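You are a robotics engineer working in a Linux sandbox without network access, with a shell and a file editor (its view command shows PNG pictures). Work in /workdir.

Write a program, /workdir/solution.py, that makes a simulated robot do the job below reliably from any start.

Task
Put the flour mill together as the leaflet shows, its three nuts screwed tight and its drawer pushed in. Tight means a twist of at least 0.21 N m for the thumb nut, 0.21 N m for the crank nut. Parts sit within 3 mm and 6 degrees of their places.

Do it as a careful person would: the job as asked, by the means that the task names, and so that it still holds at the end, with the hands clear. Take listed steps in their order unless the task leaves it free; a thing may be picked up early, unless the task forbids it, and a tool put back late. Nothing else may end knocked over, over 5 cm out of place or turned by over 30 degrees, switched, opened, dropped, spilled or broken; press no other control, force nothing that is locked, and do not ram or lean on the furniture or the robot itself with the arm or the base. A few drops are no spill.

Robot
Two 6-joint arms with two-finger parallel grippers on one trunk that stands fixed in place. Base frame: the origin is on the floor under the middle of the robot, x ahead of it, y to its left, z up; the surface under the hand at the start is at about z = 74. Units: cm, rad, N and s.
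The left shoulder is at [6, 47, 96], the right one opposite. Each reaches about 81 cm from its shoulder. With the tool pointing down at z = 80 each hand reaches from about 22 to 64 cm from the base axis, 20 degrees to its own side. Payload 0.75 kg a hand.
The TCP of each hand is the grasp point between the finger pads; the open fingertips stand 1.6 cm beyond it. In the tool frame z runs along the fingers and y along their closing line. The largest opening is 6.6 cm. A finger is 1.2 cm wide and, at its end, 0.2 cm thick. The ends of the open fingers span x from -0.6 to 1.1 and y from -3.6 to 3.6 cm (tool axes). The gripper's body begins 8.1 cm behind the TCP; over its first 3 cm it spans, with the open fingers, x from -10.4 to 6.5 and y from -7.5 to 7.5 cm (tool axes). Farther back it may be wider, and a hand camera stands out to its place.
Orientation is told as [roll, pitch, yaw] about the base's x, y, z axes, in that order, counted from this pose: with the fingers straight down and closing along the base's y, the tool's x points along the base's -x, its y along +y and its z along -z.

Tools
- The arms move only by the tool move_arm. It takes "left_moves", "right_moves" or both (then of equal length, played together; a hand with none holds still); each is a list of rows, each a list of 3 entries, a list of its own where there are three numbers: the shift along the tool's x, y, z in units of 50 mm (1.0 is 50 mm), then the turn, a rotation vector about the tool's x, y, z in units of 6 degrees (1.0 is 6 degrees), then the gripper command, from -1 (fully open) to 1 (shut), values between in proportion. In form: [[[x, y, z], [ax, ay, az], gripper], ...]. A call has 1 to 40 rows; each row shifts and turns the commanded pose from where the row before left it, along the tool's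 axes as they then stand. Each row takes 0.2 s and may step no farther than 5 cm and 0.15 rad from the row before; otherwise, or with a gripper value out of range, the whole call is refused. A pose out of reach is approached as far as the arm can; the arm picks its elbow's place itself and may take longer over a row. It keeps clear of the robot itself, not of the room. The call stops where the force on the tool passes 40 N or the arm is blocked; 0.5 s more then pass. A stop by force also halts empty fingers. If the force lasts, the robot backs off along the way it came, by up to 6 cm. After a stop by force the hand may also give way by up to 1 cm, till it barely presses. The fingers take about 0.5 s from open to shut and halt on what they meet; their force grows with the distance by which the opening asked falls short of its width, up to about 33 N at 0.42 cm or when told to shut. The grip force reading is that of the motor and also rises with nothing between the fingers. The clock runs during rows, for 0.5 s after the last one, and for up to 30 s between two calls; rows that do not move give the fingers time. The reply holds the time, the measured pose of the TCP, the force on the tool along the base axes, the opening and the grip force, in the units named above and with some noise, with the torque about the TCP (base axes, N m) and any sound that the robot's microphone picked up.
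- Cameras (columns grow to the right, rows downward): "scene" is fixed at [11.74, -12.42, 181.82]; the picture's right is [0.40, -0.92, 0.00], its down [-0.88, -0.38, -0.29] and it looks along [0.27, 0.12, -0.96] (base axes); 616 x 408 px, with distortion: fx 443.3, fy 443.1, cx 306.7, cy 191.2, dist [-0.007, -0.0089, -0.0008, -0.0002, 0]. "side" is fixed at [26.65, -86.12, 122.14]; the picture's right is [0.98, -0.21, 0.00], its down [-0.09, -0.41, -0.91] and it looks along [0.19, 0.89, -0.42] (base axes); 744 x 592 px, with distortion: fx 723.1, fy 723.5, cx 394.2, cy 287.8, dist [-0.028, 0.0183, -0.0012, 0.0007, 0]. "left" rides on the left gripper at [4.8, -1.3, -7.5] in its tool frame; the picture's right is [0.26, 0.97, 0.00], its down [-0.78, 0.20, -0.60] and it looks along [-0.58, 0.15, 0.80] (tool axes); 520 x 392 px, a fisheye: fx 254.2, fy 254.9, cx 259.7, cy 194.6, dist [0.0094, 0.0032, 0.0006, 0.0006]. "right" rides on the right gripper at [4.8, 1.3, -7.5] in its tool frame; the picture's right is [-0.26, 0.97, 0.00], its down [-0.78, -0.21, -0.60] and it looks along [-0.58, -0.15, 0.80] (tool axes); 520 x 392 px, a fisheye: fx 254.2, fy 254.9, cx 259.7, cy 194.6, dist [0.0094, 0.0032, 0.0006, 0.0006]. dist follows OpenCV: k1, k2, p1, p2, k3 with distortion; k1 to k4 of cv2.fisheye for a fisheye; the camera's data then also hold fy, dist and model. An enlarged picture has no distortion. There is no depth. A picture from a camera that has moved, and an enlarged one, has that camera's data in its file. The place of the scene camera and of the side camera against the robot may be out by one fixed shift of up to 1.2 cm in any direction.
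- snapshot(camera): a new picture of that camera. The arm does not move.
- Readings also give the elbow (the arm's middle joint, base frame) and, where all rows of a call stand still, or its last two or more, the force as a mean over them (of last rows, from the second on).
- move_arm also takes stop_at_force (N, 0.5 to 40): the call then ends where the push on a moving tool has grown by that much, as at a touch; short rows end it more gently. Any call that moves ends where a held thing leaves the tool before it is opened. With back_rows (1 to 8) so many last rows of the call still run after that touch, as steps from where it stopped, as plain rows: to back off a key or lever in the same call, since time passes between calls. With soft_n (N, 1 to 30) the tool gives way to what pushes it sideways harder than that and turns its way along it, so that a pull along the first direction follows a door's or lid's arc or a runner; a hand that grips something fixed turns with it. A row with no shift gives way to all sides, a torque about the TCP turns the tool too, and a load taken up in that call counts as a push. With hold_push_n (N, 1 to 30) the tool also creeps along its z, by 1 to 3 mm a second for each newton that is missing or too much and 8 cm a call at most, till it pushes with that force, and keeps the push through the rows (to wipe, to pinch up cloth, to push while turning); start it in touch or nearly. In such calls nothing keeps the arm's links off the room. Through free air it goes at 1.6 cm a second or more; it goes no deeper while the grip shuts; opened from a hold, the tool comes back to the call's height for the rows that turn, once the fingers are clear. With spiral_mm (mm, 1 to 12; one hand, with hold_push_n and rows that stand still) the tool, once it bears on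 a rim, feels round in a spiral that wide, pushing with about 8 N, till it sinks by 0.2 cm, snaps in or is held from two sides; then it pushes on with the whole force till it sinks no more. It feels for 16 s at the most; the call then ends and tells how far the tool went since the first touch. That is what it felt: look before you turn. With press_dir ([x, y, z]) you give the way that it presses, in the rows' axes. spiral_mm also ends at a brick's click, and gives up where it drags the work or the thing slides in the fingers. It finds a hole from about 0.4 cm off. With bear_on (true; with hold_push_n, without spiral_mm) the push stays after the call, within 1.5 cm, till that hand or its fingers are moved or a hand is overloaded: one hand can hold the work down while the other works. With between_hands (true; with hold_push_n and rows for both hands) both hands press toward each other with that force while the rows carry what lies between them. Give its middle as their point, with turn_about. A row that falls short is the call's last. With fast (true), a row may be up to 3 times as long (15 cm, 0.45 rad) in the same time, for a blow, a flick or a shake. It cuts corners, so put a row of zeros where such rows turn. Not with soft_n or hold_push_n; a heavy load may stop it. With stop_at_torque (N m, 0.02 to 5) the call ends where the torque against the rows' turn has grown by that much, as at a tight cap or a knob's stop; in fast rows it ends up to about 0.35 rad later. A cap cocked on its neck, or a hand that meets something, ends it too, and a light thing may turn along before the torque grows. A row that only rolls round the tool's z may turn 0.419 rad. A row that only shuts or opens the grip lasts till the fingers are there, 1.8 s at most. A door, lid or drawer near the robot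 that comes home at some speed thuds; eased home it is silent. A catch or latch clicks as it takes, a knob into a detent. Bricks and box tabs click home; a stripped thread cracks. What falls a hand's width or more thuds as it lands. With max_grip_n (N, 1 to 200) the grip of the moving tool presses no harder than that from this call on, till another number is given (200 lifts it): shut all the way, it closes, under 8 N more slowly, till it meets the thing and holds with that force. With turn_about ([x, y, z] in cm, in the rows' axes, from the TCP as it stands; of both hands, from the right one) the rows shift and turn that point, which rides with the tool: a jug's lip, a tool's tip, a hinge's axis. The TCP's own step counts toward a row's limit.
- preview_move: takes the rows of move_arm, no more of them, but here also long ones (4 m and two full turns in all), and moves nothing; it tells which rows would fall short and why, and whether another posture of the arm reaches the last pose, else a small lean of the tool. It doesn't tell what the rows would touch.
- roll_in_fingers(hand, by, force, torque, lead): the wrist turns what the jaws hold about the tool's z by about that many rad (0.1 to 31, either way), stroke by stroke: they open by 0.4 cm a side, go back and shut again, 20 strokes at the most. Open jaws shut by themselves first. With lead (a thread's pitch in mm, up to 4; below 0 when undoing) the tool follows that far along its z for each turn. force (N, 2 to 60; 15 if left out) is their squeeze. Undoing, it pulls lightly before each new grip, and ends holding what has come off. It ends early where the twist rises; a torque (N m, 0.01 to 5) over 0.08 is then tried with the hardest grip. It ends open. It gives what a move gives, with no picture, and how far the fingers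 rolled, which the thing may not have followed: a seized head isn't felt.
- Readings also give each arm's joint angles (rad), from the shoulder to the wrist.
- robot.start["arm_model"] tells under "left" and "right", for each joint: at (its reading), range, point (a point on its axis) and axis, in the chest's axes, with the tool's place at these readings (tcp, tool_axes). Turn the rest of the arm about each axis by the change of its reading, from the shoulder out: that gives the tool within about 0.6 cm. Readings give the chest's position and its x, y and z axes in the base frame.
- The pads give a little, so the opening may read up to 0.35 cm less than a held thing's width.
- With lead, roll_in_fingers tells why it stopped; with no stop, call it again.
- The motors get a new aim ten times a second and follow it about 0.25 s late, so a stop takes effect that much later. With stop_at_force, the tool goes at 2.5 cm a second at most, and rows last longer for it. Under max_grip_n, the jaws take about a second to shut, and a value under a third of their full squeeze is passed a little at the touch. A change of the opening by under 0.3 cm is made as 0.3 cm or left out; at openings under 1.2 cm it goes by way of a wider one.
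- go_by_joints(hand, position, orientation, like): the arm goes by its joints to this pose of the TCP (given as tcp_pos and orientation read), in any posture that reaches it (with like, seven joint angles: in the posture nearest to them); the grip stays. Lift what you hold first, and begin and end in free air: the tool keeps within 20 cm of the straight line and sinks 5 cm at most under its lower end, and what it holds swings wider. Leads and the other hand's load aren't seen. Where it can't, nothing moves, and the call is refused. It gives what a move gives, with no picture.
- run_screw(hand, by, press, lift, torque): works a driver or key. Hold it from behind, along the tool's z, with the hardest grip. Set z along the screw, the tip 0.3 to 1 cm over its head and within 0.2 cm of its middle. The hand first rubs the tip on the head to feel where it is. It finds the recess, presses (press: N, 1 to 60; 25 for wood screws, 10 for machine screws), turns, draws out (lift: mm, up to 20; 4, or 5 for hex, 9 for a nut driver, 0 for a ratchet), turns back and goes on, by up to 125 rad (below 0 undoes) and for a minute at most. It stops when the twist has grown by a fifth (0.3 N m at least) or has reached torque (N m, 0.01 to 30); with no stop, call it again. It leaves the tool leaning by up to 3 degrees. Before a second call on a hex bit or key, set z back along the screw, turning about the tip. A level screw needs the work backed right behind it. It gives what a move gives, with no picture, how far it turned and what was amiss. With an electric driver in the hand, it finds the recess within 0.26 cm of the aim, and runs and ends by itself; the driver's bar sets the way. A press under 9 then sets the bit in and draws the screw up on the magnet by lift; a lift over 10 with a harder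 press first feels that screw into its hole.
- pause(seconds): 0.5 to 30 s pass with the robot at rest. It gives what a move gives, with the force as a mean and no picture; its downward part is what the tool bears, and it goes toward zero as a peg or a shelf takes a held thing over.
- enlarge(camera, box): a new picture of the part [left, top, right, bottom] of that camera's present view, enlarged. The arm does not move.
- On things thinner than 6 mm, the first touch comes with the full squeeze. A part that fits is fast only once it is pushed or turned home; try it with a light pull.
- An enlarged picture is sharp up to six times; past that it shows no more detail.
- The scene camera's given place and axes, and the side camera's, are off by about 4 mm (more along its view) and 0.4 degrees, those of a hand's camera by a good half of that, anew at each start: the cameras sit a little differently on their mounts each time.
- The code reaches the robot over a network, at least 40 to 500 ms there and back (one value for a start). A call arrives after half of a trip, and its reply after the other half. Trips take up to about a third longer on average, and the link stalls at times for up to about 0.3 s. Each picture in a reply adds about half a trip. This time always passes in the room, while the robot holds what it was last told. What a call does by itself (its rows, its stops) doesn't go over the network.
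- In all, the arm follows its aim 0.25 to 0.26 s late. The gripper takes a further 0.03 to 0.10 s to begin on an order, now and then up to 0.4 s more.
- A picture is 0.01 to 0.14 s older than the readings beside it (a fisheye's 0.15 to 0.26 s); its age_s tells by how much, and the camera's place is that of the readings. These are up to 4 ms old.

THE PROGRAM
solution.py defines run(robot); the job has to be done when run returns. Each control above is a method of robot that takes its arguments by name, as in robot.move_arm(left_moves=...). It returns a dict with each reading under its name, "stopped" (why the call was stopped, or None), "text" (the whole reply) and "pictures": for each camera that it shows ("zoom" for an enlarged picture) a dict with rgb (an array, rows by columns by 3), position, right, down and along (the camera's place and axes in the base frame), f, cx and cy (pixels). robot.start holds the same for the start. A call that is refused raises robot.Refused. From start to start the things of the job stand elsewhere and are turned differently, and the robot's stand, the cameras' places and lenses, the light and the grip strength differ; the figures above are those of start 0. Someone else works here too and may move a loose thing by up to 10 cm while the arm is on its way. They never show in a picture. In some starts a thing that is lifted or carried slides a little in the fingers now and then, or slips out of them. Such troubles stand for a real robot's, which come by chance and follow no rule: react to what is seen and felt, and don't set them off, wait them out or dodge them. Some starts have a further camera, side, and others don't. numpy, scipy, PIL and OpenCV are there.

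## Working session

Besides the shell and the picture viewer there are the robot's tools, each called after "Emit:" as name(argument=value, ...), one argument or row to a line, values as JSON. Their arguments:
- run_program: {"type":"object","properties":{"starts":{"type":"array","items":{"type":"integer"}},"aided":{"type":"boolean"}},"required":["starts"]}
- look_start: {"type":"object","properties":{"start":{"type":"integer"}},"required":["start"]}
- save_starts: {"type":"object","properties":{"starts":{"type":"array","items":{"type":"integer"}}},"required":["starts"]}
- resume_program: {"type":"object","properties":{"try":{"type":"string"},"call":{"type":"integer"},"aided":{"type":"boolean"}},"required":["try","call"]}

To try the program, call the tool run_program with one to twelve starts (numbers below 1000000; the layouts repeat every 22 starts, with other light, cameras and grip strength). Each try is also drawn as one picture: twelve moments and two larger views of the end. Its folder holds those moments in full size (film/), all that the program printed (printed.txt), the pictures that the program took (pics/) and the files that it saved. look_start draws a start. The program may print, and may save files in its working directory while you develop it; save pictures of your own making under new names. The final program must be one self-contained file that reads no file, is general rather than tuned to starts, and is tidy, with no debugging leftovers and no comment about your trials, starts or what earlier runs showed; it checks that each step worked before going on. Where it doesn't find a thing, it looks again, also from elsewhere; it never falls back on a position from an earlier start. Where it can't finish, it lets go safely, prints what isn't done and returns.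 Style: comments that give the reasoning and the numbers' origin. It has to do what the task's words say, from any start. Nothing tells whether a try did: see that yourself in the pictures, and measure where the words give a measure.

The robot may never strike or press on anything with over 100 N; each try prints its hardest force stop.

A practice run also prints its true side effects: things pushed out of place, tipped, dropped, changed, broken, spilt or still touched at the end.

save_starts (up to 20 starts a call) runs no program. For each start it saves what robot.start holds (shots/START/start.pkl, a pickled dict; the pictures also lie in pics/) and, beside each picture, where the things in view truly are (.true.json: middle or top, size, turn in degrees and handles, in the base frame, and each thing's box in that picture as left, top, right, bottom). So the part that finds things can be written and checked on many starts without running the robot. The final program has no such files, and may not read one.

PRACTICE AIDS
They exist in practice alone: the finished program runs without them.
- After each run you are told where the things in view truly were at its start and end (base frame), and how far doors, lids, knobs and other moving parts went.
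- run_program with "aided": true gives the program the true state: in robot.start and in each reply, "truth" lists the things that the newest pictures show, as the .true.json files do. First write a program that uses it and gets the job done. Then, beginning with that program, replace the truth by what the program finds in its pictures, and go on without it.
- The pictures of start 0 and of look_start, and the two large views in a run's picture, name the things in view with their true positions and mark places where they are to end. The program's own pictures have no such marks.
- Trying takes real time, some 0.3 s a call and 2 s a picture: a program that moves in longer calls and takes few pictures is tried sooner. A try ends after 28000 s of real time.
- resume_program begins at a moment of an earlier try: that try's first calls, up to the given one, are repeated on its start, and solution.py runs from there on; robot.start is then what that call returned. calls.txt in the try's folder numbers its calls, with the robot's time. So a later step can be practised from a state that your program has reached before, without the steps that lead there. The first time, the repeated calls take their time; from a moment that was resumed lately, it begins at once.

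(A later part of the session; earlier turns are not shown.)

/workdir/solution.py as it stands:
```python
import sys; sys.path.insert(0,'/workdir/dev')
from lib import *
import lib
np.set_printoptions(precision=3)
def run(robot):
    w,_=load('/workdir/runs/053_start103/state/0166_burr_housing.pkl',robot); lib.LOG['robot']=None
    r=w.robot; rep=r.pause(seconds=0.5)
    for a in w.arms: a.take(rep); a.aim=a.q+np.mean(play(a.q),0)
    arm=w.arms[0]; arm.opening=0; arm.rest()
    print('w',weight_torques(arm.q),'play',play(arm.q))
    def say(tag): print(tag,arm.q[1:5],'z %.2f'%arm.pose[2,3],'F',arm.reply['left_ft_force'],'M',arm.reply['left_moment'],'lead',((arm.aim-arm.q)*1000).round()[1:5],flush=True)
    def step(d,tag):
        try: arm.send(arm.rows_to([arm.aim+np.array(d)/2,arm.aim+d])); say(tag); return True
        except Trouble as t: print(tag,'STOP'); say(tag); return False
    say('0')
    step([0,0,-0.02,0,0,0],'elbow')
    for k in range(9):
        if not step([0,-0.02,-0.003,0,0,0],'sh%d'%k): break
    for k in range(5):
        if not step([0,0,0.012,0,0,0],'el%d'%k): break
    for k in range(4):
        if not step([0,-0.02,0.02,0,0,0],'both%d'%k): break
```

```bash
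cd /workdir; cat /tmp/dryA.txt /tmp/dryB.txt | awk -F'[()]' '/===/{l=$0} /s\)$/{t=$(NF-1)+0; if (t>=6) print l, $0}' | cut -c1-120; grep -A30 "layout 12" /tmp/dryA.txt | head -60; grep "crank [lr]" /tmp/dryA.txt /tmp/dryB.txt | grep -v take | head -30
```

```text
=== layout 0       crank right 136 21 (19s)
=== layout 2      aside burr [34.  3.] 45 0 (14s)
=== layout 2       crank right -50 -180 (22s)
=== layout 4    base move 2.9 1.0 [  50.    6. -105.] [] (7s)
=== layout 4       crank right 63 0 (13s)
=== layout 4      aside drawer [ 37. -12.] -135 0 (8s)
=== layout 6       crank right -49 -180 (20s)
=== layout 8       crank left 133 37 (21s)
=== layout 10    base move 37.7 2.6 [43. -4. 47.] [42. -7. 27.] ['thumb nut'] (13s)
=== layout 10      aside bridge [34.  9.] 90 0 (13s)
=== layout 10       crank right 14 180 (19s)
=== layout 12      take burr left (-135,48 toll 0.3) -2.99 270 270 (18s)
=== layout 12      aside housing [ 46. -12.] 0 0 (23s)
=== layout 12      take housing right (-90,48 toll 0.3) -3.8 180 180 (22s)
=== layout 12       crank right 24 0 (7s)
=== layout 14      aside housing [ 31. -21.] 90 0 (12s)
=== layout 1      aside housing [34. 12.] 112 0 (9s)
=== layout 1       crank left -134 0 (19s)
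=== layout 3      aside housing [34. -9.] 68 0 (10s)
=== layout 3       crank left -130 0 (20s)
=== layout 5    base move 1.9 1.0 [ 46. -10. -77.] [] (17s)
=== layout 5      aside bushing [28.  0.] 0 0 (8s)
=== layout 5      take spindle left (150,42 toll 0.0) -1.83 180 180 (6s)
=== layout 5      aside housing [ 43. -42.] 45 0 (35s)
=== layout 5       crank right 116 180 (21s)
=== layout 5      take drawer right (90,35 toll 0.0) -3.37 0 0 (6s)
=== layout 7      aside housing [34.  0.] 68 0 (7s)
=== layout 7       crank left -131 0 (17s)
=== layout 9      aside housing [34. -3.] 68 0 (25s)
=== layout 9       crank left 132 180 (19s)
=== layout 11    base move 4.8 2.0 [ 49. -12. -67.] [ 46. -10. -94.] [] (14s)
=== layout 11    base move 4.7 1.0 [ 46. -10. -94.] [] (10s)
=== layout 11      aside burr [34.  3.] 45 0 (14s)
=== layout 11      aside housing [ 40. -30.] 23 0 (10s)
=== layout 11      aside bridge [34.  3.] 90 0 (10s)
=== layout 11      aside thumb nut [34. -3.] 0 0 (11s)
=== layout 11       crank right 132 180 (18s)
=== layout 12
   base move 4.1 1.0 [ 54.   3. -67.] [] (5s)
   lower bushing (0s)
     take bushing left (0,42 toll 0.1) -2.05 0 75 (1s)
   spindle (1s)
     take spindle left (135,42 toll 0.0) -0.86 0 270 (4s)
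   cone burr (1s)
     take burr left (-135,48 toll 0.3) -2.99 270 270 (18s)
   burr housing (1s)
     aside housing [ 46. -12.] 0 0 (23s)
     take housing right (-15,42 toll 0.0) -0.76 0 0 (0s)
     take housing right (-90,48 toll 0.3) -3.8 180 180 (22s)
   first spacer (1s)
     aside spacer [43. -9.] 0 0 (2s)
     take spacer left (0,42 toll 0.0) -0.48 165 270 (0s)
     take spacer right (0,42 toll 0.0) -1.42 45 120 (1s)
   second spacer (0s)
     take spacer left (0,42 toll 0.0) -0.74 15 60 (0s)
   hopper (0s)
     take hopper right (0,36 toll 0.0) -0.67 15 120 (0s)
   bridge (1s)
     take bridge left (0,35 toll 0.0) -0.88 180 0 (0s)
   upper bushing (0s)
     take bushing left (0,35 toll 0.0) -0.77 180 30 (0s)
   first thumb nut (1s)
     take thumb nut left (0,35 toll 0.0) -0.35 255 15 (1s)
      swing left [ 90.  58.  26.  -6. -37.] idle [0. 0. 0. 0.] (1s)
A thumb nut is tight: it stood a twist of 0.50 N m.
   second thumb nut (0s)
     take thumb nut left (0,42 toll 0.1) -2.48 120 15 (1s)
      swing right [150. 112.  75.] idle [0. 0.] (1s)
/tmp/dryA.txt:      crank right 136 21 (19s)
/tmp/dryA.txt:      crank right 21 0 (1s)
/tmp/dryA.txt:      crank right -50 -180 (22s)
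/tmp/dryA.txt:      crank right 180 338 (5s)
/tmp/dryA.txt:      crank right -22 0 (2s)
/tmp/dryA.txt:      crank right 63 0 (13s)
/tmp/dryA.txt:      crank right -49 -180 (20s)
/tmp/dryA.txt:      crank right 180 317 (4s)
/tmp/dryA.txt:      crank right -43 0 (2s)
/tmp/dryA.txt:      crank left 133 37 (21s)
/tmp/dryA.txt:      crank right 37 0 (1s)
/tmp/dryA.txt:      crank right 14 180 (19s)
/tmp/dryA.txt:      crank right 180 338 (4s)
/tmp/dryA.txt:      crank right -22 0 (2s)
/tmp/dryA.txt:      crank right 24 0 (7s)
/tmp/dryB.txt:      crank left -134 0 (19s)
/tmp/dryB.txt:      crank left -130 0 (20s)
/tmp/dryB.txt:      crank right 116 180 (21s)
/tmp/dryB.txt:      crank right 180 0 (4s)
/tmp/dryB.txt:      crank left -131 0 (17s)
/tmp/dryB.txt:      crank left 132 180 (19s)
/tmp/dryB.txt:      crank right 180 317 (3s)
/tmp/dryB.txt:      crank right -43 0 (2s)
/tmp/dryB.txt:      crank right 132 180 (18s)
/tmp/dryB.txt:      crank right 180 0 (5s)
```

```bash
cd /workdir && ls && wc -l src/*.py && cat dev/build.py && ls runs | tail -20
```

```text
data
dev
logs
pics
runs
shots
solution.py
src
src_b049
src_b050
src_b053
src_old
start0
   138 src/10_math.py
   117 src/20_mesh.py
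   193 src/30_vision.py
   160 src/40_shapes.py
    89 src/45_belief.py
   305 src/50_arm.py
   235 src/60_world.py
   124 src/70_paths.py
   184 src/75_parts.py
   241 src/80_hands.py
   380 src/81_find.py
   192 src/82_plan.py
   135 src/85_nuts.py
   149 src/87_crank.py
   179 src/88_base.py
   269 src/90_job.py
  3090 total
"""src/*.py -> one file, without the note(...) lines."""
import ast, glob, sys
text = "\n\n\n".join(open(f).read().strip("\n") for f in sorted(glob.glob('/workdir/src/*.py'))) + "\n"
lines = text.split("\n")
drop = set()
for node in ast.walk(ast.parse(text)):
    if isinstance(node, ast.Expr) and isinstance(node.value, ast.Call) and getattr(node.value.func, 'id', '') == 'note':
        drop |= set(range(node.lineno - 1, node.end_lineno))
text = "\n".join(l for k, l in enumerate(lines) if k not in drop)
compile(text, 'solution.py', 'exec')
assert 'note(' not in text
out = sys.argv[1] if len(sys.argv) > 1 else '/workdir/solution.py'
open(out, 'w').write(text)
print(out, len(text.split("\n")), 'lines')
050_start82
050_start85
050_start86
050_start87
051_start85
052_start88
053_start100
053_start103
053_start104
053_start105
053_start107
053_start89
053_start90
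053_start92
053_start93
053_start95
053_start98
053_start99
054_start103
055_start103
```

```bash
cd /workdir && cat dev/sol_whole.py && cat dev/lib.py && cat dev/runsum.sh && df -h . | tail -1
```

```text
import sys; sys.path.insert(0,'/workdir/dev')
import lib
run=lib.whole
"""Development: loads src/*.py into one namespace, with logging hooks."""
import glob, os, pickle, sys, time, json
for _f in sorted(glob.glob('/workdir/src/*.py')): exec(compile(open(_f).read(),_f,'exec'))
np.set_printoptions(precision=2,suppress=True,linewidth=200)
cv2.setNumThreads(1)
NAMES={'flour mill base':'base','bushing':'bushing','spindle':'spindle','cone burr':'burr','burr housing':'housing','hopper':'hopper','spacer':'spacer','bridge bar':'bridge','crank':'crank','thumb nut':'thumb nut','crank nut':'crank nut','flour drawer':'drawer','mill parts board':'board'}
def true_pose(t):
    T=flat(t['centre'][0],t['centre'][1],t['foot_top_z'][0],t['yaw']*DEG)
    if 'leaflet' in t['name'] and 'size' in t: T=T@pose((0,-1.4,0))
    return T@pose((-4.89,0,0)) if t['name']=='crank' else T
def draw(pic,items,gamma=0.6):
    im=np.uint8(255*(pic.rgb/255.)**gamma).copy()
    for px,col in items:
        for x,y in px: cv2.circle(im,(int(round(x*16)),int(round(y*16))),10,col,-1,cv2.LINE_AA,4)
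    return im
class Counted:
    """Counts calls, keeps the newest truth."""
    def __init__(s,robot,n=0): s._r=robot; s.n=n; s.start=robot.start; s.Refused=robot.Refused; s.truth={}; s.clock=0
    def __getattr__(s,name):
        if name.startswith('_') or name in('seen','last_truth'): raise AttributeError(name)
        f=getattr(s._r,name)
        def call(**kw):
            s.n+=1; r=f(**kw); s.clock=r.get('clock',s.clock)
            if 'truth' in r: s.last_truth=r['truth']
            return r
        return call
    def __getstate__(s): return dict(n=s.n,start=None,truth={},clock=s.clock,seen=s.__dict__.get('seen',[]))
LOG=dict(fits=[],pic=None,n=0,robot=None,items=[],text=[])
_fit=fit
def flush():
    if LOG['pic'] is not None and LOG['items']:
        os.makedirs('ov',exist_ok=True); im=draw(LOG['pic'],LOG['items'])
        for k,t in enumerate(LOG['text']): cv2.putText(im,t,(3,12+13*k),0,0.42,(255,0,255),1,cv2.LINE_AA)
        cv2.imwrite('ov/%04d.jpg'%LOG['n'],im[...,::-1])
    LOG['items']=[]; LOG['text']=[]
def prior_key(name): return LOG['n'],name
def fit(picture,mesh,T,prior,screens):
    t0=time.process_time(); m=_fit(picture,mesh,T,prior,screens)
    if LOG['robot'] is None: return m
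    if picture is not LOG['pic']: flush(); LOG['pic']=picture; LOG['n']=LOG['robot'].n
    name=getattr(mesh,'name','fingers')
    if m is None: return m
    T1=T@twist(m.twist); p,d=outline(picture,mesh,T1,screens,5)
    if LOG.get('last')==prior_key(name) and LOG['items'] and m.support<LOG['sup']+0.04 and norm(T[:3,3]-LOG['T'][:3,3])<0.01: return m
    LOG['T']=T
    LOG['items'].append((picture.project(apply(T1,p)),(0,255,0) if m.support>0.3 else (255,0,0)))
    LOG['text'].append('%d %s sup %.2f odd %.1f'%(LOG['n'],name,m.support,m.oddness))
    print('   fit %d %-9s %s f%4d sup %.2f odd %.1f n %4d d'%(LOG['n'],name,picture.camera.name[:2],picture.f,m.support,m.oddness,m.count),np.r_[m.twist[:3]*10,m.twist[3:]/DEG].round(1),'%.2fs'%(time.process_time()-t0))
    LOG['last']=prior_key(name); LOG['sup']=m.support
    if m.support>0.25 and LOG.get('keep'):
        os.makedirs('fits',exist_ok=True)
        if picture.camera.arm: pickle.dump(dict(name=name,T=T1,prior=prior,screens=None if screens is None else screens.astype(np.float32),pic={k:getattr(picture,k) for k in ('f','fy','centre','model','dist','told')},png=cv2.imencode('.jpg',picture.rgb,[1,97])[1]),open('fits/%04d_%s.pkl'%(LOG['n'],name.replace(' ','')),'wb'))
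    return m
import atexit; atexit.register(flush)
def save(world,tag,**more):
    flush(); os.makedirs('state',exist_ok=True); n=world.robot.n
    pickle.dump((world,more),open('state/%04d_%s.pkl'%(n,tag),'wb')); print('== saved',n,tag,'clock',world.robot.clock)
def load(path,robot):
    world,more=pickle.load(open(path,'rb')); r=world.robot; r._r=robot; r.start=robot.start; r.Refused=robot.Refused; LOG['robot']=r
    for a in world.arms: a.take(robot.start) if a.side+'_tcp_pos' in robot.start else None
    return world,more
def show_truth(world,*things):
    tr=world.robot.snapshot(camera='side' if 'side' in world.cameras else 'scene').get('truth',[])
    for th in things:
        c=apply(th.pose,th.mesh.middle); cand=[t for t in tr if NAMES.get(t['name'])==th.kind]
        if not cand: print('   truth: no',th.kind); continue
        t=min(cand,key=lambda t:norm(c-t['centre'])); print('   truth',th.kind,t['centre'],'yaw',t['yaw'],'tilt',t['tilt'],'| belief',c,'yaw %.1f tilt %.1f'%(yaw_of(th.pose)/DEG,lean_of(th.pose)/DEG))

def note(*args):
    if args and isinstance(args[-1],World):
        w=args[-1]; tell_truth(); print(*args[:-1],'clock',getattr(w.robot,'clock',0),'cpu %.0f'%time.process_time(),flush=True)
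        if isinstance(w.robot,Counted): save(w,args[1].replace(' ','_'))
    else: print(*args,flush=True)
_add=World.add
def _named(self,kind,mesh):
    mesh.name=kind; return _add(self,kind,mesh)
World.add=_named
_joined=Mesh.joined
def _j(self,other,T):
    m=_joined(self,other,T); m.name='mill'; return m
Mesh.joined=_j
NAMES['flour mill leaflet']='leaflet'
def truth_find(w,truth=None):
    """Stand-in for find_all."""
    if w.things and all(t.known for t in w.things): return
    if truth is None:
        park(w,*[a for a in w.arms if not a.held])
        truth=w.robot.snapshot(camera='scene')['truth']
    truth=[t for t in truth if t['name'] in NAMES]
    if not w.things:
        if isinstance(w.robot,Counted): truth+=[t for t in w.robot.start['truth'] if t['name'] in NAMES and t['name'] not in [u['name'] for u in truth]]
        for t in truth: w.add(NAMES[t['name']],KINDS[NAMES[t['name']]].mesh())
        w.base=w.all('base')[0]
        if not w.all('leaflet'):
            b=[t for t in truth if NAMES[t['name']]=='base'][0]; w.add('leaflet',leaflet_mesh())
            truth.append(dict(name='flour mill leaflet',centre=[b['centre'][0]+17,b['centre'][1]-19,0],foot_top_z=[74,0],yaw=-90,tilt=0))
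    for th in w.things:
        if th.known: continue
        c=[t for t in truth if NAMES[t['name']]==th.kind and not any(o.known and norm(o.pose[:3,3]-true_pose(t)[:3,3])<1 for o in w.all(th.kind)) and t['foot_top_z'][0]<77]
        if not c or c[0]['tilt']>10: raise Trouble('truth: %s is lost %s'%(th.kind,c))
        th.reset(None,true_pose(c[0]),sigmas((.3,.3,.01),(.05,.05,1.5))); th.known=True
    if w.table is None: w.table=ConvexHull(np.concatenate([apply(t.pose,t.cloud)[:,:2] for t in w.things if t.kind!='leaflet']+[[(w.base.pose[0,3]+dx,w.base.pose[1,3]-60) for dx in (-15,10)]]))
if 'find_all' not in globals(): find_all=truth_find
def tell_truth():
    r=LOG['robot']
    if r is None or not hasattr(r,'seen'): return
    for t in r.__dict__.get('last_truth',[]):
        if t['name'] in NAMES and not any(u['name']==t['name'] and norm(np.subtract(u['centre'],t['centre']))<0.3 and abs(u['tilt']-t['tilt'])<3 for u in r.seen):
            print('      truth:',t['name'],t['centre'],'yaw',t['yaw'],'tilt',t['tilt'])
    r.seen=[u for u in r.seen if u['name'] not in [t['name'] for t in r.__dict__.get('last_truth',[])]]+r.__dict__.get('last_truth',[])
def _trouble(s,*a):
    Exception.__init__(s,*a); r=LOG['robot']
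    if r is not None and 'out of the' not in a[0]: print('!!',a[0],'call',r.n,'clock',r.clock,flush=True); tell_truth()
Trouble.__init__=_trouble
def whole(robot):
    r=Counted(robot); LOG['robot']=r; r.seen=list(robot.start.get('truth',[])); t0=time.process_time()
    logged(r,lambda:lib_run(r))
def logged(r,f):
    import traceback
    out=sys.stdout; sys.stdout=open('log.txt','w',buffering=1); t0=time.process_time()
    try: f()
    except BaseException: traceback.print_exc(file=sys.stdout)
    flush(); print('calls',r.n,'clock',r.clock,'cpu %.0f'%(time.process_time()-t0)); sys.stdout.close(); sys.stdout=out
    print(*[l[:150] for l in open('log.txt').read().splitlines() if not l.startswith('   fit')][-2:],sep='\n')
lib_run=run
def _hold_repr(h):
    z=h.hand[:3,2]; tilt=math.acos(np.clip(-z[2],-1,1)); head=math.atan2(z[1],z[0]) if tilt>0.01 else 0
    return '(%d,%d%s toll %.1f)'%(round(head/DEG),round(tilt/DEG),'' if h.hand[2,0]<0.01 else ' up',h.toll)
Hold.__repr__=_hold_repr
Thing.fell=False; Thing.not_at=[]
for d in runs/$1_start*; do echo "== $d"; grep -E '!!|base move|aside|front|redness|Stopped|put together|Error|Traceback|^calls|trying again' $d/log.txt | grep -v 'trying again' | cut -c1-110 | sed 's/^ *//; s/Not done: \([a-z ]*\).*/at \1/; s/  */ /g; s/\(redness [-0-9.]* [-0-9.na]\{1,5\}\)[0-9]* \([-0-9.na]\{1,5\}\)[0-9]*/\1 \2/' | tr '\n' ';'; echo; done
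/dev/vda        252G   15G   67G  18% /
```

```bash
cd /workdir && cat src/10_math.py src/45_belief.py src/50_arm.py
```

```text
import collections
import contextlib
import functools
import itertools
import math

import cv2
import numpy as np
from scipy.spatial import ConvexHull, cKDTree

# ---------------------------------------------------------------------------
# Poses: 4 x 4 matrices, in cm and rad
# ---------------------------------------------------------------------------

DEG = math.pi / 180
UP = np.array([0.0, 0.0, 1.0])
FINGERS_DOWN = np.diag([-1.0, 1.0, -1.0])  # the tool's axes at roll = pitch = yaw = 0
TABLE = 74.0                               # the table top's height, from the task


def norm(v):
    return float(np.linalg.norm(v))


def unit(v):
    v = np.asarray(v, float)
    return v / np.maximum(np.linalg.norm(v, axis=-1, keepdims=True), 1e-12)


def wrap(angle, period=2 * math.pi):
    return (angle + period / 2) % period - period / 2


def rot(vector):
    return cv2.Rodrigues(np.asarray(vector, float))[0]


def rot_vector(R):
    sine = np.array([R[2, 1] - R[1, 2], R[0, 2] - R[2, 0], R[1, 0] - R[0, 1]]) / 2
    cosine = (R[0, 0] + R[1, 1] + R[2, 2] - 1) / 2
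    if cosine < -0.9:
        return cv2.Rodrigues(np.ascontiguousarray(R[:3, :3]))[0].ravel()
    size = norm(sine)
    return sine if size < 1e-9 else sine * (math.atan2(size, cosine) / size)


def pose(place=(0, 0, 0), R=None):
    T = np.eye(4)
    T[:3, 3] = place
    if R is not None:
        T[:3, :3] = R
    return T


def flat(x, y, z, yaw=0.0):
    """The pose of something that stands upright."""
    return pose((x, y, z), rot((0, 0, yaw)))


def inverse(T):
    return pose(-T[:3, :3].T @ T[:3, 3], T[:3, :3].T)


def twist(six):
    """Shift and rotation vector as a pose."""
    return pose(six[:3], rot(six[3:]))


def untwist(T):
    return np.concatenate([T[:3, 3], rot_vector(T)])


def apply(T, points):
    return np.asarray(points, float) @ T[:3, :3].T + T[:3, 3]


def shifted(T, by):
    return pose(T[:3, 3] + by, T[:3, :3])


def between(A, B, share):
    """The pose that lies this share of the straight way from A to B."""
    turn = rot_vector(A[:3, :3].T @ B[:3, :3])
    return pose(A[:3, 3] + share * (B[:3, 3] - A[:3, 3]), A[:3, :3] @ rot(share * turn))


def yaw_of(T):
    return math.atan2(T[1, 0] - T[0, 1], T[0, 0] + T[1, 1])


def lean_of(T):
    return math.acos(min(1.0, max(-1.0, T[2, 2])))


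def tool_axes(heading, tilt, roll=0.0):
    """Fingers down, then swung out by `tilt` toward `heading`; they close level."""
    return rot((0, 0, heading)) @ rot((0, -tilt, 0)) @ FINGERS_DOWN @ rot((0, 0, roll))


def from_rpy(rpy):
    return rot((0, 0, rpy[2])) @ rot((0, rpy[1], 0)) @ rot((rpy[0], 0, 0)) @ FINGERS_DOWN


def to_rpy(R):
    R = R[:3, :3] @ FINGERS_DOWN
    return [math.atan2(R[2, 1], R[2, 2]), -math.asin(min(1.0, max(-1.0, R[2, 0]))),
            math.atan2(R[1, 0], R[0, 0])]


def adjoint(T):
    """Takes a twist in a child's axes to its parent's, T being the child's pose there."""
    (x, y, z), R = T[:3, 3], T[:3, :3]
    A = np.zeros((6, 6))
    A[:3, :3] = A[3:, 3:] = R
    A[:3, 3:] = np.array([[0, -z, y], [z, 0, -x], [-y, x, 0]]) @ R
    return A


def spun(T, angle):
    """The pose turned about its own z."""
    return T @ flat(0, 0, 0, angle)


def raised(T, by):
    return shifted(T, by * UP)


def sigmas(shift, turn):
    """Six standard deviations; each half is given as one number or three, the turns in degrees."""
    return np.concatenate([np.broadcast_to(shift, 3), np.broadcast_to(turn, 3) * DEG])


class Trouble(Exception):
    """A step cannot go on as it was planned."""


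class NoWay(Trouble):
    """An arm cannot get to a pose."""
# ---------------------------------------------------------------------------
# Belief: one Kalman filter over the poses of parts and cameras and over the
# arms' hidden errors. Whatever a picture shows thus also improves the rest.
# ---------------------------------------------------------------------------

class Belief:
    def __init__(self):
        self.cov = np.zeros((0, 0))
        self.owners = []

    def add(self, owner, spread):
        index = np.arange(len(self.cov), len(self.cov) + len(spread))
        self.cov = np.pad(self.cov, (0, len(spread)))
        self.cov[index, index] = np.square(spread)
        self.owners.append((owner, index))
        return index

    def forget(self, index, spread):
        self.cov[index] = self.cov[:, index] = 0
        self.cov[index, index] = np.square(spread)

    def update(self, slopes, surprise, noise):
        shared = self.cov @ slopes.T
        gain = np.linalg.solve(slopes @ shared + noise, shared.T).T
        self.cov = self.cov - gain @ shared.T
        self.cov = (self.cov + self.cov.T) / 2
        change = gain @ surprise
        for owner, index in self.owners:
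            owner.nudge(change[index])


class Frame:
    """An uncertain pose that rides on its parent, or stands in the room."""

    def __init__(self, belief, parent, local, spread):
        self.belief, self.parent, self.local = belief, parent, local
        self.index = belief.add(self, spread)

    @property
    def pose(self):
        return self.parent.pose @ self.local if self.parent else self.local

    def slopes(self):
        """The twist of this frame for each of the belief's errors."""
        if self.parent:
            J = adjoint(inverse(self.local)) @ self.parent.slopes()
        else:
            J = np.zeros((6, len(self.belief.cov)))
        J[:, self.index] += np.eye(6)
        return J

    def seen_from(self, other):
        """This frame's pose in the other's axes, and its slopes."""
        T = inverse(other.pose) @ self.pose
        return T, self.slopes() - adjoint(inverse(T)) @ other.slopes()

    def nudge(self, change):
        self.local = self.local @ twist(change)

    def wander(self, spread):
        """The covariance of a move whose spread is given in the room's axes; or already as a covariance."""
        if np.ndim(spread) == 2:
            return spread
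        A = np.kron(np.eye(2), self.pose[:3, :3].T)
        return A @ np.diag(np.square(spread)) @ A.T

    def loosen(self, spread):
        """Allow for an unseen move."""
        self.belief.cov[np.ix_(self.index, self.index)] += self.wander(spread)

    def relabel(self, turn):
        """Take axes that are turned about z: a symmetric part looks the same in them."""
        self.local = spun(self.local, turn)
        self._carry(adjoint(flat(0, 0, 0, -turn)) @ np.eye(len(self.belief.cov))[self.index])

    def reset(self, parent, local, spread):
        self.parent, self.local = parent, local
        self.belief.forget(self.index, spread)

    def hang_on(self, parent):
        """From now on ride on this parent, or stand in the room."""
        self.local, J = self.seen_from(parent) if parent else (self.pose, self.slopes())
        self.parent = parent
        self._carry(J)

    def _carry(self, slopes):
        A = np.eye(len(self.belief.cov))
        A[self.index] = slopes
        self.belief.cov = A @ self.belief.cov @ A.T
# ---------------------------------------------------------------------------
# An arm. Its angles here are: waist (azimuth), upper arm (from the vertical),
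# elbow's bend, forearm's roll, wrist's bend and the tool's roll.
# ---------------------------------------------------------------------------

# Links, the upper arm's crook and the joints' ranges are those of robot.start["arm_model"].
LINKS, CROOK = np.array([30.585, 30.0, 19.973]), 0.197
# Elbow and wrist keep a little bent: stretched out they could not take up the sag.
LEAST = np.array([-2.9, -1.5, 0.25, -2.9, 0.25, -2.95])
MOST = np.array([2.9, 1.38, 2.8, 2.9, 2.13, 2.95])
# A joint stops short of its aim by its sag and its friction (rad, and rad per N m of weight).
SAG = np.array([0, 2.03, 1.65, 8.0, 2.0, 0]) / 1000
STICK = np.array([2.5, 4.6, 3.5, 2.3, 3.0, 2.3]) / 1000
STICK_BY_LOAD = np.array([0, 1.0, 0.55, 0, 0, 0]) / 1000
STIFFNESS = np.array([43, 265, 227, 10.4, 37, 10.4])       # N m per rad, from how the tool yields
# The hidden error: joint offsets, flex under weight, link lengths, shoulder, tool, and a rest
# that changes with the posture.
HIDDEN = np.concatenate([np.array([1.2, 0.8, 0.8, 2.5, 2.5, 3.0]) * DEG, [0.0005, 0.002, 0.005], [0.15, 0.15],
                         sigmas(0.4, 0.3), sigmas(0.04, 0.12), sigmas(0.07, 0.15)])


LATTICE = np.array(list(itertools.product(range(-3, 4), repeat=3)), float)


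def turn_y(a):
    c, s = math.cos(a), math.sin(a)
    return np.array([[c, 0, s], [0, 1, 0], [-s, 0, c]])


def turn_z(a):
    c, s = math.cos(a), math.sin(a)
    return np.array([[c, -s, 0], [s, c, 0], [0, 0, 1]])


def chain(q, links=LINKS):
    """Seen from the shoulder: the tool's pose, and a point on each joint and its axis."""
    waist = turn_z(q[0])
    forearm = waist @ turn_y(q[1] + q[2])
    rolled = forearm @ turn_z(q[3])
    R = rolled @ turn_y(q[4]) @ turn_z(q[5])
    elbow = links[0] * (waist @ turn_y(q[1]))[:, 2]
    wrist = elbow + links[1] * forearm[:, 2]
    return (pose(wrist + links[2] * R[:, 2], R), np.array([0 * UP, 0 * UP, elbow, wrist, wrist, wrist]),
            np.array([UP, waist[:, 1], waist[:, 1], forearm[:, 2], rolled[:, 1], R[:, 2]]))


def unchain(T, links=LINKS):
    """The angles for a pose seen from the shoulder, and how far it lies out of reach."""
    x, y, z = T[:3, 3] - links[2] * T[:3, 2]
    span = math.sqrt(x * x + y * y + z * z)
    bend = math.acos(min(1.0, max(-1.0, (span ** 2 - links[0] ** 2 - links[1] ** 2) / (2 * links[0] * links[1]))))
    upper = math.atan2(math.hypot(x, y), z) - math.atan2(links[1] * math.sin(bend), links[0] + links[1] * math.cos(bend))
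    waist = math.atan2(y, x)
    R = (turn_z(waist) @ turn_y(upper + bend)).T @ T[:3, :3]
    q = [waist, upper, bend, math.atan2(R[1, 2], R[0, 2]), math.atan2(math.hypot(R[0, 2], R[1, 2]), R[2, 2]),
         math.atan2(R[2, 1], -R[2, 0])]
    return np.array(q), max(0.0, span - links[0] - links[1])


def joint_slopes(q, point=(0, 0, 0)):
    """How each joint moves a point of the tool and turns the tool, in the room's axes."""
    T, points, axes = chain(q)
    return np.concatenate([np.cross(axes, apply(T, point) - points).T, axes.T])


def weight_torques(q):
    """N m on each joint from upper arm, forearm and hand, taken as three point masses (kg)."""
    T, points, axes = chain(q)
    torques = np.zeros(6)
    for mass, place, n in ((0.93, 0.74 * points[2], 2), (1.14, 0.47 * points[2] + 0.53 * points[3], 4),
                           (0.96, apply(T, (-2, 0, -10)), 6)):
        lever = place - points[:n]
        torques[:n] += 0.0981 * mass * (lever[:, 0] * axes[:n, 1] - lever[:, 1] * axes[:n, 0])
    return torques


def play(q):
    """The least and the most by which the commands can lead the joints without moving them."""
    torques = weight_torques(q)
    friction = STICK + STICK_BY_LOAD * np.abs(torques)
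    return -SAG * torques - friction, -SAG * torques + friction


def overload(q, thing):
    """By how many N m a thing in the hand takes the shoulder beyond the 15.2 that it raises briskly; it stalls near 16.

    Only the cast housing weighs enough for that: 4.7 N, by how far it makes the arm sag.
    """
    heavy = thing is not None and thing.kind == "housing"
    return max(0.0, weight_torques(q)[1] + 0.047 * norm(chain(q)[0][:2, 3]) - 15.2) if heavy else 0.0


def link_mesh(q):
    """Upper arm and forearm as square beams, seen from the shoulder."""
    _, points, axes = chain(q)
    mesh = Mesh()
    for a, b in ((points[1], points[2]), (points[2], points[3])):
        across = np.array([axes[1], np.cross(unit(b - a), axes[1])])
        mesh.hull([end + 4 * np.array(corner) @ across for end in (a, b + 4 * unit(b - a))
                   for corner in itertools.product((-1, 1), repeat=2)])
    return mesh


class Arm:
    """Knows where its tool truly is, and drives it there in spite of sag and friction."""

    def __init__(self, robot, belief, side):
        self.robot, self.belief, self.side = robot, belief, side
        self.sign = 1 if side == "left" else -1
        self.shoulder = np.array([6.0, 47.0 * self.sign, 96.0])
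        self.hidden = np.zeros(len(HIDDEN))
        self.index = belief.add(self, HIDDEN)
        self.q = None
        self.take(robot.start)
        self.aim = self.q.copy()          # the angles that the motors aim at, as far as they can be told
        self.opening = WIDEST
        self.held = None
        self.moving = False
        self.palm = palm_mesh(-1.3 * self.sign)
        self.palm_cloud = self.palm.cloud(0.8)

    # --- what is known

    def take(self, reply):
        self.reply = reply
        self.gap = reply[self.side + "_finger_gap"]
        self.read(pose(reply[self.side + "_tcp_pos"], from_rpy(reply[self.side + "_orientation"])))

    def read(self, told):
        q = unchain(shifted(told, -self.shoulder))[0]
        if self.q is not None:  # the farther the arm goes, the less of the unexplained error stays
            keep = math.exp(-norm(q - self.q) ** 1.5 / 0.5)
            rest, cov = self.index[-6:], self.belief.cov
            self.hidden[-6:] *= keep
            cov[rest] *= keep
            cov[:, rest] *= keep
            cov[rest, rest] += (1 - keep ** 2) * HIDDEN[-6:] ** 2
        self.q, self._pose = q, None

    def nudge(self, change):
        self.hidden += change
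        self._pose = None

    def loosen(self, spread):
        self.belief.cov[self.index[-6:], self.index[-6:]] += np.square(spread)

    def _errors(self, q):
        h = self.hidden
        bent = h[:6].copy()
        bent[[1, 2, 4]] += h[6:9] * (weight_torques(q)[[1, 2, 4]] - (9, 5, 0))
        return bent, LINKS + (h[9], h[10], 0), pose(self.shoulder) @ twist(h[11:17]), twist(h[17:23] + h[23:])

    def pose_at(self, q):
        bent, links, shoulder, tool = self._errors(q)
        return shoulder @ chain(q + bent, links)[0] @ tool

    @property
    def pose(self):
        if self._pose is None:
            self._pose = self.pose_at(self.q)
        return self._pose

    def slopes(self):
        T, points, _ = chain(self.q + self.hidden[:6])
        back = T[:3, :3].T
        joints = np.kron(np.eye(2), back) @ joint_slopes(self.q + self.hidden[:6])
        links = np.pad(back @ unit([points[2], points[3] - points[2]]).T, ((0, 3), (0, 0)))
        J = np.zeros((6, len(self.belief.cov)))
        J[:, self.index] = np.hstack([joints, joints[:, [1, 2, 4]] * (weight_torques(self.q)[[1, 2, 4]] - (9, 5, 0)),
                                      links, adjoint(inverse(T)), np.eye(6), np.eye(6)])
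        return J

    def angles_for(self, T, slack=0.0):
        """The readings at which the tool truly has this pose, or None if they are out of range."""
        q = unchain(shifted(T, -self.shoulder))[0]
        bent, links, shoulder, tool = self._errors(q)
        q, beyond = unchain(inverse(shoulder) @ T @ inverse(tool), links)
        q = q - self._errors(q - bent)[0]
        return None if beyond or (q < LEAST - slack).any() or (q > MOST + slack).any() else q

    def need(self, T):
        """The angles for a pose that the arm is to take; it may fall short of it by up to a centimetre."""
        inward = unit(self.shoulder - apply(T, (0, 0, -LINKS[2])))
        for short in np.linspace(0, 1, 6):
            q = self.angles_for(shifted(T, short * inward), np.array([0.09, 0.09, 0.13, 0.09, 0.14, 0.09]))
            if q is not None:
                return q
        raise NoWay(f"a pose is out of the {self.side} arm's reach")

    # --- moving

    def row(self, shift=(0, 0, 0), turn=(0, 0, 0)):
        return [[float(v) / 5 for v in shift], [float(v) / (6 * DEG) for v in turn],
                float(np.clip(1 - 2 * self.opening / WIDEST, -1, 1))]

    def rows_to(self, aims):
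        rows, here = [], chain(self.aim)[0]
        for aim in aims:
            goal = chain(aim)[0]
            whole = untwist(inverse(here) @ goal)
            for left in range(int(max(norm(whole[:3]) / 4.8, norm(whole[3:]) / 0.145)) + 1, 0, -1):
                step = between(here, goal, 1 / left)
                rows.append(self.row(*untwist(inverse(here) @ step).reshape(2, 3)))
                here = step
        self.aim = np.array(aims[-1])
        return rows

    def aims_for(self, path):
        """The commands that bring the joints along these angles; a joint that is to stay keeps its own."""
        aims, aim, before = [], self.aim, self.q
        for q in path:
            least, most = play(q)
            aim, before = np.where(q > before, q + most, np.where(q < before, q + least, aim)), q
            aims.append(aim)
        return aims

    def send(self, rows, **options):
        self.moving = True
        for first in range(0, len(rows), 40):
            try:
                self.take(self.robot.move_arm(**{self.side + "_moves": rows[first:first + 40]}, **options))
                why = self.reply["stopped"]
            except self.robot.Refused as refusal:
                why = f"refused, {refusal}"
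            if why:
                self.rest()
                raise Trouble(f"the {self.side} arm was stopped: {why}")

    def settle(self):
        """A picture is up to 0.26 s older than its readings, so the arm has to have stood for that long."""
        if self.moving:
            self.moving = False
            self.take(self.robot.pause(seconds=0.5))
            self.loosen(sigmas(0.02, 0.05))

    def learn(self, before, expected, share):
        """In free air, joints that end elsewhere than expected tell where their motors truly aim."""
        self.aim = self.aim + share * (expected != before) * (self.q - expected)
        self.aim = np.clip(self.aim, *(self.q + edge for edge in play(self.q)))

    def follow(self, path, free=True, push=None, point=(0, 0, 0)):
        """Go along a list of angles, and push with this force (N, in the room's axes) at a point of the tool."""
        before, aims = self.q, self.aims_for(path)
        if push is not None:
            aims = [aim + push @ joint_slopes(q, point)[:3] / 100 / STIFFNESS for aim, q in zip(aims, path)]
        self.send(self.rows_to(aims))
        if free:
            self.learn(before, path[-1], 0.9)

    def relax(self):
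        """Take the push off, so that the hand does not spring forward as it opens."""
        self.send(self.rows_to([np.clip(self.aim, *(self.q + edge for edge in play(self.q)))]))

    def rest(self):
        """Command the pose at which the arm stands, after a call that left its command unknown."""
        self.aim = self.q + np.mean(play(self.q), 0)
        T = shifted(chain(self.aim)[0], self.shoulder)
        a = self.aim * (-self.sign, 1, 1, -self.sign, 1, -self.sign)
        with contextlib.suppress(self.robot.Refused):     # then the next moves in free air tell the command
            self.take(self.robot.go_by_joints(hand=self.side, position=T[:3, 3].tolist(), orientation=to_rpy(T),
                                              like=[a[0], a[1] - CROOK, 0.0, a[2] + CROOK, a[3], a[4], a[5]]))

    def line(self, goal, step=1.0, start=None):
        """The angles along the straight way to a pose, `step` cm to a row."""
        start = self.pose if start is None else start
        whole = untwist(inverse(start) @ goal)
        n = int(max(norm(whole[:3]) / step, norm(whole[3:]) / (0.05 * step))) + 1
        return [self.need(between(start, goal, k / n)) for k in range(1, n + 1)]

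    def miss(self, goal, point):
        """How far a point of the tool, and the tool's axes, are from the goal; in the room's axes."""
        return np.concatenate([apply(goal, point) - apply(self.pose, point),
                               rot_vector(goal[:3, :3] @ self.pose[:3, :3].T)])

    def shift_rows(self, steps):
        """Rows that shift the command by these steps in the room, and do not turn it."""
        T = chain(self.aim)[0]
        self.aim = unchain(shifted(T, np.sum(steps, 0)))[0]
        return [self.row(step @ T[:3, :3]) for step in np.asarray(steps, float)]

    def inch(self, way, point, free=True, lax=UP):
        """Move a point of the tool a short way, to about 0.3 mm; along the direction `lax` it matters less.

        The robot takes turns of the tool in steps of 0.01 rad, which throws the joints off by a
        millimetre or two. So this only shifts the command, by what the joints' friction calls for.
        """
        before, weights = self.q, np.eye(3) - 0.65 * np.outer(lax, lax)
        least, most = play(before)
        J = joint_slopes(before, point)[:3]
        by_shift = np.linalg.inv(joint_slopes(self.aim))[:, :3]
        best = np.array(way, float)
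        for reach in (0.25, 0.12, 0.06, 0.03, 0.012):
            trials = best + reach * LATTICE
            aims = self.aim + trials @ by_shift.T
            ends = np.clip(before, aims - most, aims - least)
            cost = np.square(((ends - before) @ J.T - way) @ weights).sum(1) + 0.002 * np.square(trials - way).sum(1)
            best, expected = trials[cost.argmin()], ends[cost.argmin()]
        n = int(norm(best) / 0.4) + 1
        self.send(self.shift_rows([best / n] * n))
        if free:
            self.learn(before, expected, 0.6)

    def grip(self, opening, **options):
        self.opening = min(opening, WIDEST)
        self.send([self.row()] * 2, **options)
```

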